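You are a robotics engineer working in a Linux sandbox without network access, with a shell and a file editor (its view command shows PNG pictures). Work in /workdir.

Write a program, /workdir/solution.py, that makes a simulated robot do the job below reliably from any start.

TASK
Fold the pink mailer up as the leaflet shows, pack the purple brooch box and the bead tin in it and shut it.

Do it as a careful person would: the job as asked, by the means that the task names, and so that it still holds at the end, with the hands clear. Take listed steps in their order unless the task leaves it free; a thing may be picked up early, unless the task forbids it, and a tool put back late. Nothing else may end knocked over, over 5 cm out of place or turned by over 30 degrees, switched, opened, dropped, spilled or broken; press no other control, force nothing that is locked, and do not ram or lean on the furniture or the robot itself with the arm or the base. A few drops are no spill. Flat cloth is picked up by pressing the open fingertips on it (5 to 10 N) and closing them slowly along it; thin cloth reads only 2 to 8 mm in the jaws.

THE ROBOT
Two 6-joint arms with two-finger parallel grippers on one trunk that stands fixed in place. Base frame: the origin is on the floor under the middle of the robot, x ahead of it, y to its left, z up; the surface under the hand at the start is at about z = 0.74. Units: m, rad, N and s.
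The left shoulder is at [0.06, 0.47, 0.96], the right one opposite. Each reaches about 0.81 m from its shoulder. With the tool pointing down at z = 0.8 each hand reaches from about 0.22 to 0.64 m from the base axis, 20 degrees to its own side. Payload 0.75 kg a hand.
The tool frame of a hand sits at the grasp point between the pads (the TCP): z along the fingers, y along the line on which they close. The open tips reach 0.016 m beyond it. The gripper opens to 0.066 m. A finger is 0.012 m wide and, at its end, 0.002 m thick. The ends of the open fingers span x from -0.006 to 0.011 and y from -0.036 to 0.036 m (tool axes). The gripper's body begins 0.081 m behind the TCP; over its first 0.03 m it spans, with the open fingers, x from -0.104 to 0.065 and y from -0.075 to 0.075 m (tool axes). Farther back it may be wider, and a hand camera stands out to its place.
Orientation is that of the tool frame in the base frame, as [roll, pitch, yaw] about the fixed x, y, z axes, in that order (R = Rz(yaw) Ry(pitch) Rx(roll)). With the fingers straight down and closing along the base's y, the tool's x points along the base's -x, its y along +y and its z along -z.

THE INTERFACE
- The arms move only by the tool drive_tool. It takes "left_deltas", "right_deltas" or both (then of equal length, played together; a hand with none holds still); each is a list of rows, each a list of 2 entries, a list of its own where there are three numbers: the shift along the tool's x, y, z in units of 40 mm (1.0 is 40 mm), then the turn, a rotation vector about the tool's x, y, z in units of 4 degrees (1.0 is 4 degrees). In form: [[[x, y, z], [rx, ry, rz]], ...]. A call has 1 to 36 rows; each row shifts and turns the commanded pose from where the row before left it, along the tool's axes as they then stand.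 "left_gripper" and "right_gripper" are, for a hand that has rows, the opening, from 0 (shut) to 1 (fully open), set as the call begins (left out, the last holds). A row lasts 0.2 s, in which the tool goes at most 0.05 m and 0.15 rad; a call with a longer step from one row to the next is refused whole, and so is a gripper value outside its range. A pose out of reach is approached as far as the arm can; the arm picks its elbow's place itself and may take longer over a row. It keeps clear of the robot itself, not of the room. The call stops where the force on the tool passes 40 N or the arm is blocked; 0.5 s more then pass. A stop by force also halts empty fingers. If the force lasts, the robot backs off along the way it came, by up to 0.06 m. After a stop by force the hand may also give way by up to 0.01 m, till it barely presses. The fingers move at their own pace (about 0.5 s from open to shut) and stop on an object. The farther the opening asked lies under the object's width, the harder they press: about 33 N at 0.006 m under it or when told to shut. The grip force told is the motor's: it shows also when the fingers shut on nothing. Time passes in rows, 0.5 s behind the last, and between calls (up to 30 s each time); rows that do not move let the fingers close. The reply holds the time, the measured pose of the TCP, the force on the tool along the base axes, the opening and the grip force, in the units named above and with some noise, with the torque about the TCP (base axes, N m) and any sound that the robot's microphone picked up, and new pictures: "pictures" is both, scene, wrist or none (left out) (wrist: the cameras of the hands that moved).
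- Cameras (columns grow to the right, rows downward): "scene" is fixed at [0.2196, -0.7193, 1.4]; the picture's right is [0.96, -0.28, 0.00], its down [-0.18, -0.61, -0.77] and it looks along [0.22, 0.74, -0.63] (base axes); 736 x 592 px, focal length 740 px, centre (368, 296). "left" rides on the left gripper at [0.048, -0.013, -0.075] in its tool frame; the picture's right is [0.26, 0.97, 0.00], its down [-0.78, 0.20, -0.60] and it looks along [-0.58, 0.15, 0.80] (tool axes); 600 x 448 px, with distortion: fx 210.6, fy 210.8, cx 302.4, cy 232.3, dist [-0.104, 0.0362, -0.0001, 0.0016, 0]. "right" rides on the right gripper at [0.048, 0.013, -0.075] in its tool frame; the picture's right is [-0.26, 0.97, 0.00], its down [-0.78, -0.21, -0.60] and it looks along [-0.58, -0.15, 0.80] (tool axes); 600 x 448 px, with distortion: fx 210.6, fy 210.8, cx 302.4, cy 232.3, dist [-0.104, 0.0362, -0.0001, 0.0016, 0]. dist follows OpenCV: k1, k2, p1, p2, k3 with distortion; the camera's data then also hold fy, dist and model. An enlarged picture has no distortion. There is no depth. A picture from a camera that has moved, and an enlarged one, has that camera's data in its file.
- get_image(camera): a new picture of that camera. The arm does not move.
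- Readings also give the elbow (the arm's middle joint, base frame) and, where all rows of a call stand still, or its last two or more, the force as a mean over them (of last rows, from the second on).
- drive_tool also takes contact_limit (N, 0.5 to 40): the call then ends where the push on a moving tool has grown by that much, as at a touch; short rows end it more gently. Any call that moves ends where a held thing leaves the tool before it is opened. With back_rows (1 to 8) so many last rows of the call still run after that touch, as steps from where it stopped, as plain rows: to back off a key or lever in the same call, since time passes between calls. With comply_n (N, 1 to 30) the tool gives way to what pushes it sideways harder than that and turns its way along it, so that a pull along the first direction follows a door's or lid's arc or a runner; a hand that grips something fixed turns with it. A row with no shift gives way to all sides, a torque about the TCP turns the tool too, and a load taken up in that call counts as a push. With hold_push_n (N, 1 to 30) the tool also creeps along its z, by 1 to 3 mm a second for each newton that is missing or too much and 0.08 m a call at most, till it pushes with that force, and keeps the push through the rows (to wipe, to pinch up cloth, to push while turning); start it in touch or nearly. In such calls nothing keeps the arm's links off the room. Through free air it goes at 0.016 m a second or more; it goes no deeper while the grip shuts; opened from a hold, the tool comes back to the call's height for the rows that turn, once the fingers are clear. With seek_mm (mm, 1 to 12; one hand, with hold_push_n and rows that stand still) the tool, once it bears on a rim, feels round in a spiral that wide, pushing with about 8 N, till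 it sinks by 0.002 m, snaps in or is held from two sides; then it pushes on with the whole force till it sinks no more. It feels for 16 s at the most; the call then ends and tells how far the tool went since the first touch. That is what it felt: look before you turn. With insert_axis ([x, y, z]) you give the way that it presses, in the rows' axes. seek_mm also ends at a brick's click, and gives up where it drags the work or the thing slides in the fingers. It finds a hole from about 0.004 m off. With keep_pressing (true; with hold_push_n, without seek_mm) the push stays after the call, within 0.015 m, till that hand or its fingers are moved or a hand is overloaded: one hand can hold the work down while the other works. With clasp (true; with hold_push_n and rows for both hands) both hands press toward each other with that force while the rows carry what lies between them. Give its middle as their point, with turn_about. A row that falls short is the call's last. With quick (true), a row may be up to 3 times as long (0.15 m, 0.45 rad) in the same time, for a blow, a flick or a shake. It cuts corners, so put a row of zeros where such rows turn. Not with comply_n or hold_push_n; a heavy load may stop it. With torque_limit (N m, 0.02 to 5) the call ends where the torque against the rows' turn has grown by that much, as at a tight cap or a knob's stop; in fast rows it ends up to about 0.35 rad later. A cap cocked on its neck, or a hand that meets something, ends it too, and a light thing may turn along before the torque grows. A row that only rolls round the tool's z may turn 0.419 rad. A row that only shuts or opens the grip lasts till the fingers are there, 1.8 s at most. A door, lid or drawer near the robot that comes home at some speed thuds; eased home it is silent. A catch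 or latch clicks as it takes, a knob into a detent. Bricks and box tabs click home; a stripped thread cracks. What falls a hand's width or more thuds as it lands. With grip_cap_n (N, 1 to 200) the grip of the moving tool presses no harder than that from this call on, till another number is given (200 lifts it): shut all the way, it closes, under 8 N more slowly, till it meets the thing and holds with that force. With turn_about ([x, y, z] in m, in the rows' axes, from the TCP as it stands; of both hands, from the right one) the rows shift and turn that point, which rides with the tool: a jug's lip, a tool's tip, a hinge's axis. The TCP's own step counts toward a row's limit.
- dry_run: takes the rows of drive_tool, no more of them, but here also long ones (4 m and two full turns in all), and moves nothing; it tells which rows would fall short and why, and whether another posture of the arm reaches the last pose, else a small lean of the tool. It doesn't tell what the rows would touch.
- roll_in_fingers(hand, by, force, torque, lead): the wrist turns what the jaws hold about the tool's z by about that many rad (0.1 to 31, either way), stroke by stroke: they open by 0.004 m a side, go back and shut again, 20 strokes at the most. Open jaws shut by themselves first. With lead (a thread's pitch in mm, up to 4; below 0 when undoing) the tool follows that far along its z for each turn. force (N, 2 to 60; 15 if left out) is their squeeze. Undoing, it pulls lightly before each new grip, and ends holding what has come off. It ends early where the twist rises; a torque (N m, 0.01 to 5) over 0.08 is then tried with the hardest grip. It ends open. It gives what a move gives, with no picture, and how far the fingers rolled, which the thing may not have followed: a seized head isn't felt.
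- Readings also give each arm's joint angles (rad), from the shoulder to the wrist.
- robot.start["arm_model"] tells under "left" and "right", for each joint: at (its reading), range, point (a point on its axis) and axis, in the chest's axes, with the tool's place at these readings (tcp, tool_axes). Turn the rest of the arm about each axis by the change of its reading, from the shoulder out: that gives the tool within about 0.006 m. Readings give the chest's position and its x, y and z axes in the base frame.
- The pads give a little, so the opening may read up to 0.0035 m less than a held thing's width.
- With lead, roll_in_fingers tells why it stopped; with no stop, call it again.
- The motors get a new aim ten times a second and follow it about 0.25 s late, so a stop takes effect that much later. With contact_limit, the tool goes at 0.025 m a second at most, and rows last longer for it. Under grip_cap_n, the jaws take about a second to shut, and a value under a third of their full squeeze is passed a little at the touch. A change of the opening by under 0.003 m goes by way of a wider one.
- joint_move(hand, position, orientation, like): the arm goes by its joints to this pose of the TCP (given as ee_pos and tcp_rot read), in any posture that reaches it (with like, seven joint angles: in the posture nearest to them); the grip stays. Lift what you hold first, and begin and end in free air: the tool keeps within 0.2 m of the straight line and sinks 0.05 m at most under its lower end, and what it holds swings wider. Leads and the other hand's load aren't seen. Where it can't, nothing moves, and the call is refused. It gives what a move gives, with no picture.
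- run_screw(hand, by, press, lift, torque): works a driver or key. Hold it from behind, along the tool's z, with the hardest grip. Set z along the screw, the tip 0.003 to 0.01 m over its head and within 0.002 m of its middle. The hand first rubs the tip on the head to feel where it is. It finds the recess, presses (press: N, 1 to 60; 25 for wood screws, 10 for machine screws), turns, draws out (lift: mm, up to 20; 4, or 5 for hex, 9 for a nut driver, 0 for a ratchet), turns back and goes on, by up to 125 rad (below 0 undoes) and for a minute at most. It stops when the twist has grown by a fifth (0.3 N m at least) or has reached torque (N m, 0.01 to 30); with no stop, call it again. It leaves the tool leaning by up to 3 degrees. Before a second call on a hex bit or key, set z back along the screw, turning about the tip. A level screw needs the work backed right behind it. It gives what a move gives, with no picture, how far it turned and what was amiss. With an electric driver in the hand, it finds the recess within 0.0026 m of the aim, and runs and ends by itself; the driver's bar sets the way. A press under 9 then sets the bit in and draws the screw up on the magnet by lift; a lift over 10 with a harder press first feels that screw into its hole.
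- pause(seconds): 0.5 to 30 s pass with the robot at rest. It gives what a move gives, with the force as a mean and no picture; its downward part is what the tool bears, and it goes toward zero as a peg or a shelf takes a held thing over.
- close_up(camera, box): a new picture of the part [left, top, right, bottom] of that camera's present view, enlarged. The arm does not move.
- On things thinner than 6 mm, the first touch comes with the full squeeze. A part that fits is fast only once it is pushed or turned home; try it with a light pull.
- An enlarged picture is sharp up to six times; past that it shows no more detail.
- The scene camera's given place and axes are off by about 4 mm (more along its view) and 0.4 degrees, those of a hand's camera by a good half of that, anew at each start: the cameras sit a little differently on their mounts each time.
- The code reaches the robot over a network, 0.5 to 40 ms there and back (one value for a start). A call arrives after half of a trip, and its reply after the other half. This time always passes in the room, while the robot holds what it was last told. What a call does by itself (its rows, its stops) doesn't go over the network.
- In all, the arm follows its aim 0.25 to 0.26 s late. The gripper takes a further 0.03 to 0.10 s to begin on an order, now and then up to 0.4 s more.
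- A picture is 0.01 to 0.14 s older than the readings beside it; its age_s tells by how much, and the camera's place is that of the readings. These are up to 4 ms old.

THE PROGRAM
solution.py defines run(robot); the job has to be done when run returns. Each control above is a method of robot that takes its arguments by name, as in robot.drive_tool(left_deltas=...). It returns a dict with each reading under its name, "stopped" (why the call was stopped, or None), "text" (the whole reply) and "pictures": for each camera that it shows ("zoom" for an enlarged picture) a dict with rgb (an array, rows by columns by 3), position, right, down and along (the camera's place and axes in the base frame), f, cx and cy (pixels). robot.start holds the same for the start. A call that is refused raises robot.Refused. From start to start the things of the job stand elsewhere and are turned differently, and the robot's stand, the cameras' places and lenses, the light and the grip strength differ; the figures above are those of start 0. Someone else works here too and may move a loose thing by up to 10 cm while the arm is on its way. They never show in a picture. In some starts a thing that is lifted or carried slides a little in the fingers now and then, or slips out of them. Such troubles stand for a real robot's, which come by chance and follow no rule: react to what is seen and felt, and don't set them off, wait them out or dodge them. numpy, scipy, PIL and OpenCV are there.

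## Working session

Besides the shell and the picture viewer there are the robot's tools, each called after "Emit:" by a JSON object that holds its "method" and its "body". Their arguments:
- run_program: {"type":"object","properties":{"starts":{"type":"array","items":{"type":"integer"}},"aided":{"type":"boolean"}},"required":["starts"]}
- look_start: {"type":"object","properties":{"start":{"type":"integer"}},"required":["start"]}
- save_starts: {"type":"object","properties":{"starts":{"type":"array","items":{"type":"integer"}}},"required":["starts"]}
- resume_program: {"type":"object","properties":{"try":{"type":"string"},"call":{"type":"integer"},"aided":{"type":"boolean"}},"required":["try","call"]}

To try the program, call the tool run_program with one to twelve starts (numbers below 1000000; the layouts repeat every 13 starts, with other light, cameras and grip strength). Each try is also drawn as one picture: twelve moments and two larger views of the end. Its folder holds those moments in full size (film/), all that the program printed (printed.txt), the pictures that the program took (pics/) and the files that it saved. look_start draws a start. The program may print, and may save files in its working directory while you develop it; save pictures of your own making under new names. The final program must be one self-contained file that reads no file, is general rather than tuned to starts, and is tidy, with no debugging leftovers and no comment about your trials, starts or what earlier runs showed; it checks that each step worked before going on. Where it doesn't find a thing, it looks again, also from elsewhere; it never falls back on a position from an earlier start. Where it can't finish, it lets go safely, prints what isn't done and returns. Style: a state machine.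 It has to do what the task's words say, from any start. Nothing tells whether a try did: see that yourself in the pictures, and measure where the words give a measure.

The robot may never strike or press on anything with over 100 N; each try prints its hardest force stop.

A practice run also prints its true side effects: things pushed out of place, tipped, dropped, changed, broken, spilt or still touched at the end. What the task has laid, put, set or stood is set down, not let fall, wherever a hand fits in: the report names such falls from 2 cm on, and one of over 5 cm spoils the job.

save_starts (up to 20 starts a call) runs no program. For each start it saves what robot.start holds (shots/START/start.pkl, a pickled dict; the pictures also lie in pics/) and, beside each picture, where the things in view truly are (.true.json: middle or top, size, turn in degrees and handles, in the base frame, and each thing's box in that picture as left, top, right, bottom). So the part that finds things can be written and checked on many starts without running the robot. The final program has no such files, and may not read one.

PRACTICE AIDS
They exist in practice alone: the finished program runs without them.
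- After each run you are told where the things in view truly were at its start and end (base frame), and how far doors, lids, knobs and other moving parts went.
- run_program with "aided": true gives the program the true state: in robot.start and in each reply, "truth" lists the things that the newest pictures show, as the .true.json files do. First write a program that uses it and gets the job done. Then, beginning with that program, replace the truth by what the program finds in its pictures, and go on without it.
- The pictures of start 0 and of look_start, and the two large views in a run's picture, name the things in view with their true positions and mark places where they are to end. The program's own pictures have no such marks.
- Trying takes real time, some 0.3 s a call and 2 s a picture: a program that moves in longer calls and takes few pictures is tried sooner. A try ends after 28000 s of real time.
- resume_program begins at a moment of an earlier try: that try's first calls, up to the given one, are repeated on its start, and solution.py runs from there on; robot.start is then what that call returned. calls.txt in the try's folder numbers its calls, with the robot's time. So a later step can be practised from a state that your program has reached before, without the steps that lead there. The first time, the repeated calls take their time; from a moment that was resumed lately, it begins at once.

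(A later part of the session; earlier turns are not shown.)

```bash
cd /workdir; ls; wc -l src/*.py; cat src/p0_head.py src/p1_arms.py
```

```text
build.py
dev
mont.py
o.sh
pics
runs
seq.sh
shots
solution.py
src
src_0300
src_0440
src_0535
src_0700
src_0740
src_0920
src_1030
start0
tab.py
usedev.sh
v
  107 src/p0_head.py
  268 src/p1_arms.py
   68 src/p2_mailer.py
  296 src/p3_sight.py
  113 src/p4_moves.py
  113 src/p5_looks.py
  460 src/p6_steps.py
  140 src/p7_machine.py
 1565 total
"""Fold the pink mailer, pack the brooch box and the bead tin in it, and shut it.

Lengths are in mm and angles in degrees, joint angles apart. Work on the mailer is planned in its
own frame: the origin is on the table under the middle of its floor, u runs to the robot's right,
v toward the lid and z up.
"""
from collections import Counter
from enum import Enum

import cv2
import numpy as np
from scipy.ndimage import gaussian_filter1d
from scipy.spatial import cKDTree
from scipy.spatial.transform import Rotation

U, V, Z = np.eye(3)
LEFT, RIGHT = -1, 1
SIDES = (LEFT, RIGHT)
NAME = {LEFT: "left", RIGHT: "right"}
TABLE = 740.0


class Trouble(Exception):
    """A step cannot be carried out."""


class Slip(Trouble):
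    """What the jaws held has left them."""


# ---------------------------------------------------------------- geometry

def sin(degrees):
    return np.sin(np.radians(degrees))


def cos(degrees):
    return np.cos(np.radians(degrees))


def unit(vector):
    return np.asarray(vector, float) / np.linalg.norm(vector)


def wrap(degrees, period=360):
    return (degrees + period / 2) % period - period / 2


def turn(axis, degrees):
    x, y, z = axis
    cross = np.array([[0, -z, y], [z, 0, -x], [-y, x, 0]])
    return np.eye(3) + sin(degrees) * cross + (1 - cos(degrees)) * cross @ cross


def place(point=(0, 0, 0), axes=np.eye(3)):
    pose = np.eye(4)
    pose[:3, :3], pose[:3, 3] = axes, point
    return pose


def about(point, axis, degrees):
    axes = turn(axis, degrees)
    return place(point - axes @ point, axes)


def nudge(change):
    """The pose for a shift and a rotation vector."""
    return place(change[:3], Rotation.from_rotvec(change[3:], degrees=True).as_matrix())


def apply(pose, points):
    return np.asarray(points, float) @ pose[:3, :3].T + pose[:3, 3]


def inverse(pose):
    return place(-pose[:3, :3].T @ pose[:3, 3], pose[:3, :3].T)


def rotation_vector(axes):
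    return Rotation.from_matrix(axes).as_rotvec(degrees=True)


def gap(a, b):
    """The distance and the angle between two poses."""
    angle = np.arccos(np.clip((np.sum(a[:3, :3] * b[:3, :3]) - 1) / 2, -1, 1))
    return np.linalg.norm(a[:3, 3] - b[:3, 3]), np.degrees(angle)


def blend(a, b, share):
    swing = nudge(np.r_[0, 0, 0, share * rotation_vector(a[:3, :3].T @ b[:3, :3])])
    return place(a[:3, 3] + share * (b[:3, 3] - a[:3, 3]), a[:3, :3] @ swing[:3, :3])


def on_table(x, y, yaw):
    return place((x, y, TABLE), turn(Z, yaw))


def coordinates(frame):
    return frame[0, 3], frame[1, 3], np.degrees(np.arctan2(frame[1, 0], frame[0, 0]))


def block(low, high, spacing=16):
    """Points that fill a box."""
    ranges = [np.linspace(a, b, int(np.ceil((b - a) / spacing)) + 1) for a, b in zip(low, high)]
    return np.stack(np.meshgrid(*ranges), -1).reshape(-1, len(low))


# ---------------------------------------------------------------- arms

JOINTS = [0, 1, 3, 4, 5, 6]
JOINT_STIFFNESS = np.array([70, 280, 250, 78, 45, 12.0])    # N m / rad
FRICTION = np.array([0.11, 0.1, 0.29, 0.14, 0.19, 0.15])    # degrees by which a joint trails its aim
LOAD_FRICTION = np.array([0, 0.14, 0.03, 0.26, 0, 0])       # the same for each 100 mm of lever of the hand's weight
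SAG = np.array([0, 0.22, 0.17, 0.5, 0.38, 0])               # degrees for each 100 mm of that lever
USUAL_JOINTS = np.radians([40, 25, 90, 20, 60, 0])
OPEN = 66.0
TIP = np.array([2.0, 0.0, 16.0])                            # between the fingertips, tool frame
HULL = np.vstack([block((-4, -35, -15), (8, 35, 16)), block((-18, -52, -55), (20, 52, -20)),
                  block((-20, -72, -105), (20, 72, -70)), block((25, -25, -112), (65, 25, -78)),
                  block((-115, -24, -148), (-25, 24, -98), 24), block((-25, -25, -215), (25, 25, -105), 25)])


def tool(back, camera):
    """Tool axes for a hand whose wrist lies toward `back` and whose camera is toward `camera`."""
    z = -unit(back)
    x = unit(camera - z * (z @ camera))
    return np.c_[x, np.cross(z, x), z]


def finger(axes, toward, opening=OPEN):
    """The tip of the finger that stands toward a direction, in the tool frame."""
    return TIP + np.sign(axes[:, 1] @ toward) * opening / 2 * V


def at(point, axes, tip=TIP):
    return place(np.subtract(point, axes @ tip), axes)


class Hand:
    """One arm: its kinematics, its calibration and the aim that its motors have."""

    def __init__(self, side, start):
        self.name = NAME[side]
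        model = start["arm_model"][self.name]
        chest = np.array(start["chest position"])
        self.zero = np.array(model["at"])[JOINTS]
        self.limits = np.array(model["range"])[JOINTS]
        self.points = 1000 * (np.array(model["point"])[JOINTS] + chest)
        self.axes = np.array([unit(model["axis"][j]) for j in JOINTS])
        u, _, vt = np.linalg.svd(np.array(model["tool_axes"]).T)
        self.home = place(1000 * (model["tcp"] + chest), u @ vt)
        self.offsets = np.zeros(6)
        self.shift = np.zeros(3)
        self.mount = np.zeros(6)
        self.restart(start)

    def restart(self, reading):
        """At the start and after a stop, the motors aim so that the arm rests where it is."""
        self.joints = self.joints_read(reading)
        self.drift, self.bend, self.push = np.zeros(6), np.zeros(6), np.zeros(3)
        self.aim_at(self.joints, self.push)

    def chain(self, joints):
        """The tool's pose and the Jacobian at these joint angles."""
        axes, origin, points, directions = np.eye(3), np.zeros(3), [], []
        for point, axis, angle in zip(self.points, self.axes, np.degrees(joints - self.zero)):
            points.append(axes @ point + origin)
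            directions.append(axes @ axis)
            swing = turn(axis, angle)
            origin, axes = origin + axes @ (point - swing @ point), axes @ swing
        pose = place(origin, axes) @ self.home
        return pose, np.c_[np.cross(directions, pose[:3, 3] - np.array(points)), directions].T

    def invert(self, pose, joints):
        scale = np.array([1e-3, 1e-3, 1e-3, 1, 1, 1])
        for _ in range(40):
            now, jacobian = self.chain(joints)
            swing = np.radians(rotation_vector(pose[:3, :3] @ now[:3, :3].T))
            error, jacobian = scale * np.r_[pose[:3, 3] - now[:3, 3], swing], scale[:, None] * jacobian
            if np.abs(error).max() < 1e-5:
                return joints
            step = np.linalg.solve(jacobian.T @ jacobian + 1e-6 * np.eye(6), jacobian.T @ error)
            joints = joints + step * min(1, 0.4 / np.abs(step).max())
        raise Trouble(f"the {self.name} hand cannot reach its place")

    def pose_read(self, reading):
        axes = Rotation.from_euler("xyz", reading[self.name + "_tcp_rot"]).as_matrix()
        return place(1000 * np.array(reading[self.name + "_ee_pos"]), axes)

    def joints_read(self, reading):
        return self.invert(self.pose_read(reading), np.array(reading[self.name + "_joint angles"])[JOINTS])

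    def pose(self, joints):
        """Where the tool truly is when the joints read so."""
        return place(self.shift) @ self.chain(joints + self.offsets)[0]

    def solve(self, pose, near):
        joints = self.invert(place(-self.shift) @ pose, near + self.offsets) - self.offsets
        if np.any(joints < self.limits[:, 0]) or np.any(joints > self.limits[:, 1]):
            raise Trouble(f"the {self.name} arm cannot take the joint angles {np.degrees(joints).round()}")
        return joints

    def posture(self, pose):
        """The joints for a pose, with the wrist bent its usual way."""
        joints = self.invert(pose, USUAL_JOINTS)
        if joints[4] < 0:
            joints = joints * (1, 1, 1, 1, -1, 1) + (0, 0, 0, np.pi, 0, np.pi)
        return self.solve(pose, wrap(joints, 2 * np.pi))

    def between(self, start, end):
        """Joint angles on the straight way between two postures, a row apart."""
        count = 1
        while True:
            track = np.linspace(start, end, count + 1)
            poses = [self.pose(joints) for joints in track]
            size = max(np.max(np.divide(gap(a, b), (35, 7))) for a, b in zip(poses, poses[1:]))
            if size <= 1:
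                return list(track[1:])
            count = int(count * size) + 1

    def routes(self, pose, detours):
        """Joint tracks to a pose: the straight one first, then ones that step aside at either end or both."""
        start, end = self.joints, self.posture(pose)
        yield [start] + self.between(start, end)
        for detour in detours:
            for ends in (start,), (end,), (start, end):
                try:
                    stops = [start] + [self.solve(place(detour) @ self.pose(joints), joints) for joints in ends] + [end]
                except Trouble:
                    continue
                yield [start] + [joints for leg in zip(stops, stops[1:]) for joints in self.between(*leg)]

    def room(self, joints, obstacles):
        """The hand's distance from the obstacles, the table and the robot's stand."""
        x, y, z = apply(self.pose(joints), HULL).T
        stand = np.hypot(np.maximum(x - 174, 0), np.maximum(z - TABLE - 95, 0))
        return min(obstacles.query(np.c_[x, y, z], distance_upper_bound=40)[0].min(), z.min() - TABLE, stand.min())

    def freedom(self, joints):
        """The degrees to the nearest joint limit or to a straight wrist."""
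        return np.degrees(min(np.abs(joints[:, None] - self.limits).min(), abs(joints[4])))

    def aim_at(self, joints, force):
        """The pose to command for these joints: ahead of them by sag, friction and the wanted push."""
        pose, jacobian = self.chain(joints)
        bend = jacobian.T @ np.r_[force, np.cross(pose[:3, :3] @ TIP, force)] / 1000 / JOINT_STIFFNESS
        self.drift = np.clip(self.drift + np.degrees(joints + bend - self.joints - self.bend) / 0.15, -1, 1)
        self.joints, self.bend = joints, bend
        levers = (jacobian[2] + np.cross(jacobian[3:].T, -120 * pose[:3, 2])[:, 2]) / 100
        ahead = SAG * levers + (FRICTION + LOAD_FRICTION * np.abs(levers)) * self.drift
        self.aim = self.chain(joints + bend + np.radians(ahead))[0]
        return self.aim


def divide(legs, step, swing):
    """Cuts legs, a pair of poses a hand, into equally many pieces and gives the pose after each."""
    count = max(1, int(np.ceil(np.max(np.array([gap(*leg) for leg in legs.values()]) / (step, swing)) - 0.01)))
    return {side: [blend(*leg, k / count) for k in range(1, count + 1)] for side, leg in legs.items()}


def row(start, end):
    step = inverse(start) @ end
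    return [(step[:3, 3] / 40).tolist(), (rotation_vector(step[:3, :3]) / 4).tolist()]


class Arms:
    """Moves both hands. Poses and pushes are given in `frame`, in dicts by side."""

    def __init__(self, robot):
        self.robot = robot
        self.reading = robot.start
        self.hands = {side: Hand(side, robot.start) for side in SIDES}
        self.frame = np.eye(4)
        self.aligned = False
        self.clicks = 0

    def note_down(self, reading):
        self.reading = reading
        self.clicks += reading["text"].count("click")

    def wanted(self, side):
        hand = self.hands[side]
        return inverse(self.frame) @ hand.pose(hand.joints)

    def reached(self, side):
        hand = self.hands[side]
        return inverse(self.frame) @ hand.pose(hand.joints_read(self.reading))

    def width(self, side):
        return 1000 * self.reading[NAME[side] + "_width"]

    def felt(self, side):
        return np.linalg.norm(self.reading[NAME[side] + "_contact_force"])

    def move(self, paths, step=20, swing=7, **options):
        """Goes in straight lines from pose to pose, at most `step` mm and `swing` degrees a row."""
        paths = {side: path if isinstance(path, list) else [path] for side, path in paths.items()}
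        tracks = {side: [self.hands[side].joints] for side in paths}
        for index in range(max(map(len, paths.values()))):
            legs = {side: (self.hands[side].pose(tracks[side][-1]), self.frame @ path[min(index, len(path) - 1)])
                    for side, path in paths.items()}
            for side, poses in divide(legs, step, swing).items():
                for pose in poses:
                    tracks[side].append(self.hands[side].solve(pose, tracks[side][-1]))
        self.play({side: track[1:] for side, track in tracks.items()}, **options)

    def travel(self, poses, obstacles, **options):
        """Goes by the joints through free air, making a detour where obstacles are near the way."""
        tracks = {}
        for side, pose in poses.items():
            hand, other = self.hands[side], self.hands[-side]
            others = [other.pose(other.joints)] if -side not in poses else [self.frame @ poses[-side]]
            tree = cKDTree(np.vstack([obstacles] + [apply(pose, HULL) for pose in others]))
            tracks[side], best = None, -np.inf
            for track in hand.routes(self.frame @ pose, [self.frame[:3, :3] @ way * size for size in (50, 110)
                                                         for way in (Z, (side, -0.3, 0.5), (side / 2, -1, 0.3))]):
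                room = np.array([hand.room(joints, tree) for joints in track])
                tips = np.array([apply(hand.pose(joints), TIP) for joints in track])
                needed = [room[end] + 0.15 * np.linalg.norm(tips - tips[end], axis=1) for end in (0, -1)]
                spare = np.min(room - np.minimum(np.min(needed, 0), 25))
                if spare > best + 2:
                    tracks[side], best = track[1:], spare
                if spare > -2:
                    break
        self.play(tracks, **options)

    def play(self, tracks, push=None, grip=None, stay=0, **options):
        """Sends joint tracks; a push lasts till another is given."""
        aims = {side: [self.hands[side].aim] for side in tracks}
        length = max(map(len, tracks.values())) + stay
        before = {side: self.hands[side].push for side in tracks}
        for side, force in (push or {}).items():
            self.hands[side].push = self.frame[:3, :3] @ force
        for index in range(length):
            share, legs = min(1, (index + 1) / min(3, length)), {}
            for side, track in tracks.items():
                hand = self.hands[side]
                force = before[side] + share * (hand.push - before[side])
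                legs[side] = aims[side][-1], hand.aim_at(track[min(index, len(track) - 1)], force)
            for side, poses in divide(legs, 48, 8.3).items():
                aims[side] += poses
        rows = {side: [row(*leg) for leg in zip(poses, poses[1:])] for side, poses in aims.items()}
        options.update({NAME[side] + "_gripper": opening / OPEN for side, opening in (grip or {}).items()})
        for first in range(0, max(map(len, rows.values())), 36):
            deltas = {NAME[side] + "_deltas": rows[side][first:first + 36] for side in rows}
            try:
                self.note_down(self.robot.drive_tool(**deltas, **options))
                stopped = self.reading["stopped"] or "out of reach" in self.reading["text"] and "a pose is out of reach"
            except self.robot.Refused as refusal:
                stopped = str(refusal)
            if stopped:
                for side in rows:
                    self.hands[side].restart(self.reading)
                self.aligned = False
                raise (Slip if "left the tool" in stopped else Trouble)(stopped)

    def align(self):
        """Rows are steps from the commanded pose, which no reading tells: this sets it to a known one."""
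        if self.aligned:
            return
        self.aligned = True
        for hand in self.hands.values():
            hand.restart(self.reading)
            try:
                self.note_down(self.robot.joint_move(
                    hand=hand.name, position=(hand.aim[:3, 3] / 1000).tolist(),
                    orientation=Rotation.from_matrix(hand.aim[:3, :3]).as_euler("xyz").tolist(),
                    like=list(self.reading[hand.name + "_joint angles"])))
            except self.robot.Refused as refusal:
                print(f"The {hand.name} arm keeps its aim: {refusal}")

    def wait(self, seconds):
        self.note_down(self.robot.pause(seconds=seconds))
```

```bash
cd /workdir; cat src/p2_mailer.py src/p4_moves.py src/p5_looks.py
```

```text
# ---------------------------------------------------------------- the mailer

CARD = 2.8
HALF_WIDTH, HALF_DEPTH, WALL = 98.3, 61.5, 61.0
EAR_ROOT, EAR_TIP = 95.0, 153.0
TOP_ROOT, INNER_ROOT, INNER_TIP = 159.3, 166.2, 226.2
LID_ROOT, TUCK_ROOT, TUCK_TIP = 122.7, 241.8, 297.3
WING_ROOT, WING_TIP = 86.5, 139.5


def mirrored(half):
    return half + [(-u, v) for u, v in half[::-1]]


def panels():
    """Each panel's parent, a point of its crease, the way it lies from there, and its outline."""
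    table = {
        "floor": (None, (0, 0), V, mirrored([(HALF_WIDTH, -HALF_DEPTH), (HALF_WIDTH, HALF_DEPTH)])),
        "front": ("floor", (0, -HALF_DEPTH), -V,
                  mirrored([(4, -113), (9, -117), (11, -122.5), (EAR_ROOT, -122.5), (EAR_ROOT, -HALF_DEPTH)])),
        "back": ("floor", (0, HALF_DEPTH), V, mirrored([(EAR_ROOT, HALF_DEPTH), (EAR_ROOT, LID_ROOT)])),
        "lid": ("back", (0, LID_ROOT), V, mirrored([(WING_ROOT, LID_ROOT), (WING_ROOT, TUCK_ROOT)])),
        "tuck": ("lid", (0, TUCK_ROOT), V,
                 mirrored([(82.8, TUCK_ROOT), (83, 274.5), (81.4, 283), (76.5, 290.6), (69.3, 296), (61, TUCK_TIP)])),
    }
    ear = [(EAR_ROOT, 64), (EAR_TIP, 68.6), (EAR_TIP, 104.6), (128, 118.3), (EAR_ROOT, 120.5)]
    halves = {
        "wing": ("lid", WING_ROOT, [(WING_ROOT, 124.5), (96, 126.3), (104.6, 130.8), (113.4, 138), (122, 147.8),
                                    (130.9, 161.2), (WING_TIP, 175), (WING_TIP, 218), (WING_ROOT, 235.8)]),
        "back ear": ("back", EAR_ROOT, ear),
        "front ear": ("front", EAR_ROOT, [(u, -v) for u, v in ear]),
        "outer": ("floor", HALF_WIDTH, [(HALF_WIDTH, -63), (TOP_ROOT, -63), (TOP_ROOT, 63), (HALF_WIDTH, 63)]),
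        "top": ("outer", TOP_ROOT, [(TOP_ROOT, -59), (INNER_ROOT, -58.7), (INNER_ROOT, 58.7), (TOP_ROOT, 59)]),
        "inner": ("top", INNER_ROOT, [(INNER_ROOT, -58.7), (INNER_TIP, -55.9), (INNER_TIP, 55.9), (INNER_ROOT, 58.7)]),
    }
    for side in SIDES:
        for name, (parent, root, outline) in halves.items():
            table[name, side] = ((parent, side) if parent in halves else parent, (side * root, 0), side * U,
                                 [(side * u, v) for u, v in outline])
    return table


PANELS = panels()
CREASES = [name for name in PANELS if name != "floor"]


def filling(outline, spacing):
    """Points in the middle of the card that fill a panel."""
    outline = np.array(outline, np.float32)
    points = block(outline.min(0), outline.max(0), spacing)
    inside = [cv2.pointPolygonTest(outline, point, True) > -1 for point in points.tolist()]
    return np.c_[points[inside], np.full(sum(inside), CARD / 2)]


FILLING = {name: filling(outline, 9) for name, (_, _, _, outline) in PANELS.items()}


def folded(angles):
    """The pose of each panel in the mailer's frame; a panel's own frame is that of the flat blank."""
    poses = {}
    for name, (parent, root, way, _) in PANELS.items():
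        if parent is None:
            poses[name] = np.eye(4)
        else:
            poses[name] = poses[parent] @ about(np.r_[root, CARD / 2], np.cross(way, Z), angles.get(name, 0))
    return poses


# ---------------------------------------------------------------- ways of handling card

NO_PUSH = np.zeros(3)


def leaning(side, lean, toward_lid=0):
    """The direction from fingertips to wrist, leaning outward and turned toward the lid."""
    return np.array([side * sin(lean) * cos(toward_lid), sin(lean) * sin(toward_lid), cos(lean)])


def sweep(start, end, step=15):
    return np.linspace(start, end, int(np.ceil(abs(end - start) / step)) + 1)[1:]


class Folder:
    """The moves that the steps of the job are made of."""

    def __init__(self, robot):
        self.arms = Arms(robot)
        self.angles = {name: 0.0 for name in CREASES}

    def tip(self, side, tip=TIP):
        return apply(self.arms.reached(side), tip)

    def card(self):
        return np.vstack([apply(pose, FILLING[name]) for name, pose in standing(self.arms.frame, self.angles).items()])

    def travel(self, poses, **options):
        self.arms.travel(poses, self.card(), **options)

    def shift(self, side, by, **options):
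        return self.arms.move({side: place(by) @ self.arms.wanted(side)}, **options)

    def rise(self, *sides, height=90):
        """Lets go of any push and takes the fingertips straight up."""
        poses = {side: self.arms.wanted(side) for side in sides}
        paths = {side: place(Z * max(0, height - apply(pose, TIP)[2])) @ pose for side, pose in poses.items()}
        self.arms.move(paths, step=30, push={side: NO_PUSH for side in sides})

    def land(self, side, spot, axes, level, tip=TIP):
        """Comes down on a surface at about this level and tells where it was met."""
        self.arms.move({side: at((*spot, level + 7), axes, tip)}, push={side: NO_PUSH})
        self.arms.move({side: at((*spot, level - 1), axes, tip)}, step=4, push={side: -3 * Z}, stay=1)
        return self.tip(side, tip)[2]

    def hold(self, side, spot, back, force=16, entry=(0, 0, 75), level=CARD + 2.5, camera=Z):
        """Pins the mailer to the table with the fingertips."""
        axes = tool(back, camera)
        self.travel({side: at(np.r_[spot, level] + entry, axes)}, grip={side: 0})
        met = self.land(side, spot, axes, level)
        if met > level + 5:
            raise Trouble("the fingers meet something above the place to hold")
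        self.arms.move({side: at((*spot, met), axes)}, push={side: -force * Z}, stay=2)

    def let_go(self, side, by=(0, 0, 80)):
        self.shift(side, 8 * Z, push={side: NO_PUSH})
        self.shift(side, by)

    def work(self, side, path, push, bracing=1.0, **options):
        """Moves one hand against the card while the other, which holds the mailer, braces against its push."""
        arms, path = self.arms, path if isinstance(path, list) else [path]
        held, brace = arms.wanted(-side), np.r_[-bracing * push[:2], arms.hands[-side].push[2]]
        for _ in range(4):
            try:
                return arms.move({side: path, -side: held}, push={side: push, -side: brace}, **options)
            except Slip:
                path = path[np.argmin([gap(pose, arms.reached(side))[0] for pose in path]):]
        raise Trouble("the card keeps slipping from the fingers")

    def insist(self, side, ways, rounds, most=16):
        """Keeps a hand at its place along some directions, against the card's spring, while a crease gives."""
        arms = self.arms
        for _ in range(rounds):
            off = self.tip(side) - apply(arms.wanted(side), TIP)
            push = arms.frame[:3, :3].T @ arms.hands[side].push - 0.3 * sum(way * (way @ off) for way in ways)
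            arms.move({side: arms.wanted(side)}, push={side: push * min(1, most / np.linalg.norm(push))}, stay=2)

    def pry(self, side, root, way, length, camera, top, force=9, lean=0):
        """Lifts a flat flap by the friction of a fingertip on its edge, till it keeps some of the bend."""
        axes = tool(way * sin(13) + leaning(side, lean), camera)
        tip = finger(axes, way)

        def along(angle):
            return way * cos(angle) + Z * sin(angle)

        def on_arc(angle, radius=length):
            return at(root + radius * along(angle) + level * Z, axes, tip)

        outside = root + way * (length + 6)
        self.travel({side: at(outside + 45 * Z, axes, tip)}, grip={side: OPEN})
        level = self.land(side, outside[:2], axes, 1.5, tip) - 0.3
        self.work(side, on_arc(0, length - 1), -9 * way - 5.5 * Z, bracing=0.5, step=2, stay=2)
        self.work(side, on_arc(0, length - 1), -force * way - 0.5 * Z, bracing=0.8, stay=3)
        self.note(f'edge {(self.tip(side, tip) - root) @ way - length:.1f}')
        for start, end, step in (0, 16, 4), (16, top, 9):
            push = -force * along((start + end) / 2 - 4)
            self.work(side, [on_arc(angle) for angle in sweep(start, end, 8)], push, bracing=0.8, step=step)
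        self.note(f'arc {np.linalg.norm(self.tip(side, tip) - root) - length:.1f}')
        self.arms.wait(2)
        self.work(side, on_arc(top - 8, length + 16), NO_PUSH)

    def scoop(self, side, root, way, length, axes, depth=15):
        """Slides the lower finger along the table under a raised edge; gives the poses that carry it round the crease."""
        tip = finger(axes, way)

        def on_arc(angle, radius=length - depth):
            return at(root + radius * (way * cos(angle) + Z * sin(angle)) + level * cos(angle) * Z, axes, tip)

        outside = root + way * (length + 9)
        self.travel({side: at(outside + 7 * way + 50 * Z, axes, tip)}, grip={side: OPEN})
        level = self.land(side, outside[:2], axes, 2.5, tip) + 4
        self.work(side, [on_arc(0, length + 7), on_arc(0)], NO_PUSH, step=6)
        return on_arc
# ---------------------------------------------------------------- looking

# Viewpoints of the right hand: fingertips, way to the wrist, way to the camera. The left hand mirrors them.
SURVEY = [((125, -40, 190), (0.35, -0.35, 1), V), ((150, 40, 110), leaning(1, 45), V),
          ((150, 100, 90), leaning(1, 40, -12), U), ((150, 130, 110), leaning(1, 25, 20), U),
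          ((120, 140, 120), leaning(1, 20, 30), -V), ((150, 20, 100), leaning(1, 48, -12), -V),
          ((130, 20, 130), leaning(1, 12, -50), -V), ((160, 0, 120), leaning(1, 20, -40), U),
          ((270, -20, 190), (0.2, -0.2, 1), V + U)]
LOOKS = [[((190, 8, 185), (0.45, 0, 1), U), ((140, -105, 200), (0.15, -0.6, 1), 0.3 * U - V)],
         [((230, -40, 200), (0.45, -0.2, 1), U - 0.5 * V), ((125, -75, 230), (0.35, -0.45, 1), V)],
         [((220, 25, 260), (0.4, 0, 1), U), ((190, -90, 290), (0.2, -0.4, 1), 0.6 * U - V)]]
SEARCHES = [((320, -30, 220), (0.1, -0.35, 1), -V), ((280, -40, 240), (0.35, -0.45, 1), V + 1.2 * U),
            ((420, 30, 250), (0.1, -0.1, 1), -V), ((150, -60, 250), (0.35, -0.45, 1), V)]


class Watcher(Folder):
    """Keeps track of the mailer and of the things to pack."""

    def __init__(self, robot):
        super().__init__(robot)
        self.cameras = {side: Camera(NAME[side], robot.start, hand) for side, hand in self.arms.hands.items()}
        self.scene = Camera("scene", robot.start)
        self.views = [View(camera, robot.start["pictures"][camera.name]) for camera in (self.scene, *self.cameras.values())]
        self.whole_scene = self.views[0]
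        self.places = {}

    def view(self, camera):
        return View(camera, self.arms.robot.get_image(camera=camera.name)["pictures"][camera.name])

    def close_view(self):
        """The part of the scene that the mailer can fill, enlarged."""
        room = np.vstack([block((-250, -140, 0), (250, 310, 0), 500), block((-150, -20, 300), (150, 160, 300), 500)])
        pixels = np.clip(self.whole_scene.project(apply(self.arms.frame, room)), 0, self.whole_scene.size)
        box = np.r_[pixels.min(0), pixels.max(0)].astype(int).tolist()
        if min(box[2] - box[0], box[3] - box[1]) < 60:
            return self.view(self.scene)
        return View(self.scene, self.arms.robot.close_up(camera="scene", box=box)["pictures"]["zoom"])

    def views_from(self, frame, viewpoint):
        """Takes both hands to a viewpoint that is given in `frame`, and a picture with each."""
        poses = {}
        for side in SIDES:
            tip, back, camera = np.multiply(viewpoint, (side, 1, 1))
            poses[side] = inverse(self.arms.frame) @ frame @ at(tip, tool(back, camera))
        self.travel(poses, grip={side: OPEN for side in SIDES}, stay=2)
        return [self.view(camera) for camera in self.cameras.values()]

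    def survey(self):
        """Finds the flat blank, views it from many sides and calibrates arms and cameras on it."""
        self.arms.align()
        for side, hand in self.arms.hands.items():
            hand.offsets, hand.shift, self.cameras[side].error = np.zeros(6), np.zeros(3), np.zeros(6)
        self.arms.frame = search_place(self.views, on_table(340, 50, -90), {}, 220, 60, 20)
        x, y, _ = coordinates(self.arms.frame)
        frame = on_table(np.clip(x, 290, 340), np.clip(y / 3, -35, 35), -90)
        views = [view for viewpoint in SURVEY for view in self.views_from(frame, viewpoint)]
        self.views = [self.view(self.scene)] + views[-4:]
        views.append(self.close_view())
        frame = search_place(views[::3], self.arms.frame, {}, 30, 10, 8)
        self.arms.frame, shares = calibrate([self.scene, *self.cameras.values()], views, frame)
        self.note(f'survey {np.round(shares, 2).tolist()}', False)
        if np.sort(shares)[2] < 0.55:
            raise Trouble("the views of the blank do not agree")
        for thing in THINGS:
            self.find(thing)

    def locked(self, side):
        return self.angles["outer", side] > 78 and self.angles["top", side] + self.angles["inner", side] > 135

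    def look(self):
        """Measures the mailer's place and all its creases; where they aren't found, again from elsewhere."""
        loose = [side for side in SIDES if not self.locked(side)]
        parts = ["back", "front"] * (len(loose) == 2) + ["lid", "tuck"]
        parts += [(name, side) for name in ("outer", "wing") for side in SIDES]
        parts += [(name, side) for name in ("back ear", "front ear") for side in loose]
        self.arms.align()
        for viewpoints in LOOKS:
            x, y, yaw = coordinates(self.arms.frame)
            frame = on_table(np.clip(x, 340, 440), np.clip(y / 2, -50, 50), np.clip(yaw, -98, -82))
            self.views = [view for viewpoint in viewpoints for view in self.views_from(frame, viewpoint)]
            self.views.append(self.close_view())
            fits = []
            for distance, swing, step in (0, 0, 8), (40, 12, 8), (140, 40, 14):
                frame = search_place(self.views, self.arms.frame, self.angles, distance, swing, step)
                fits.append(fit_mailer(self.views, frame, self.angles, parts))
                if fits[-1][2] > 0.82:
                    break
            frame, angles, share = max(fits, key=lambda fit: fit[2])
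            self.fitted(frame, angles, [fit[2] for fit in fits])
            if share > 0.4:
                self.arms.frame, self.angles = frame, angles
                for side in filter(self.locked, SIDES):
                    self.angles.update({**flap(side, 90, 180), ("back ear", side): 90, ("front ear", side): 90})
            if share > 0.7:
                return
        raise Trouble("the mailer is not to be seen as it should be")

    def sighted(self, thing):
        """Whether the last views show a thing; its pose is noted."""
        pose, score = search_thing(self.views, thing, (150, -560), (640, 640), 3)
        if score > 0.42:
            self.places[thing] = pose
        return score > 0.42

    def find(self, thing):
        """A thing's pose, from the last views or else from new ones."""
        viewpoints = iter(SEARCHES)
        while not self.sighted(thing):
            viewpoint = next(viewpoints, None)
            if viewpoint is None:
                raise Trouble(f"the {thing} is not to be seen")
            self.views = self.views_from(on_table(330, 0, -90), viewpoint) + [self.view(self.scene)]
        return self.places[thing]
```

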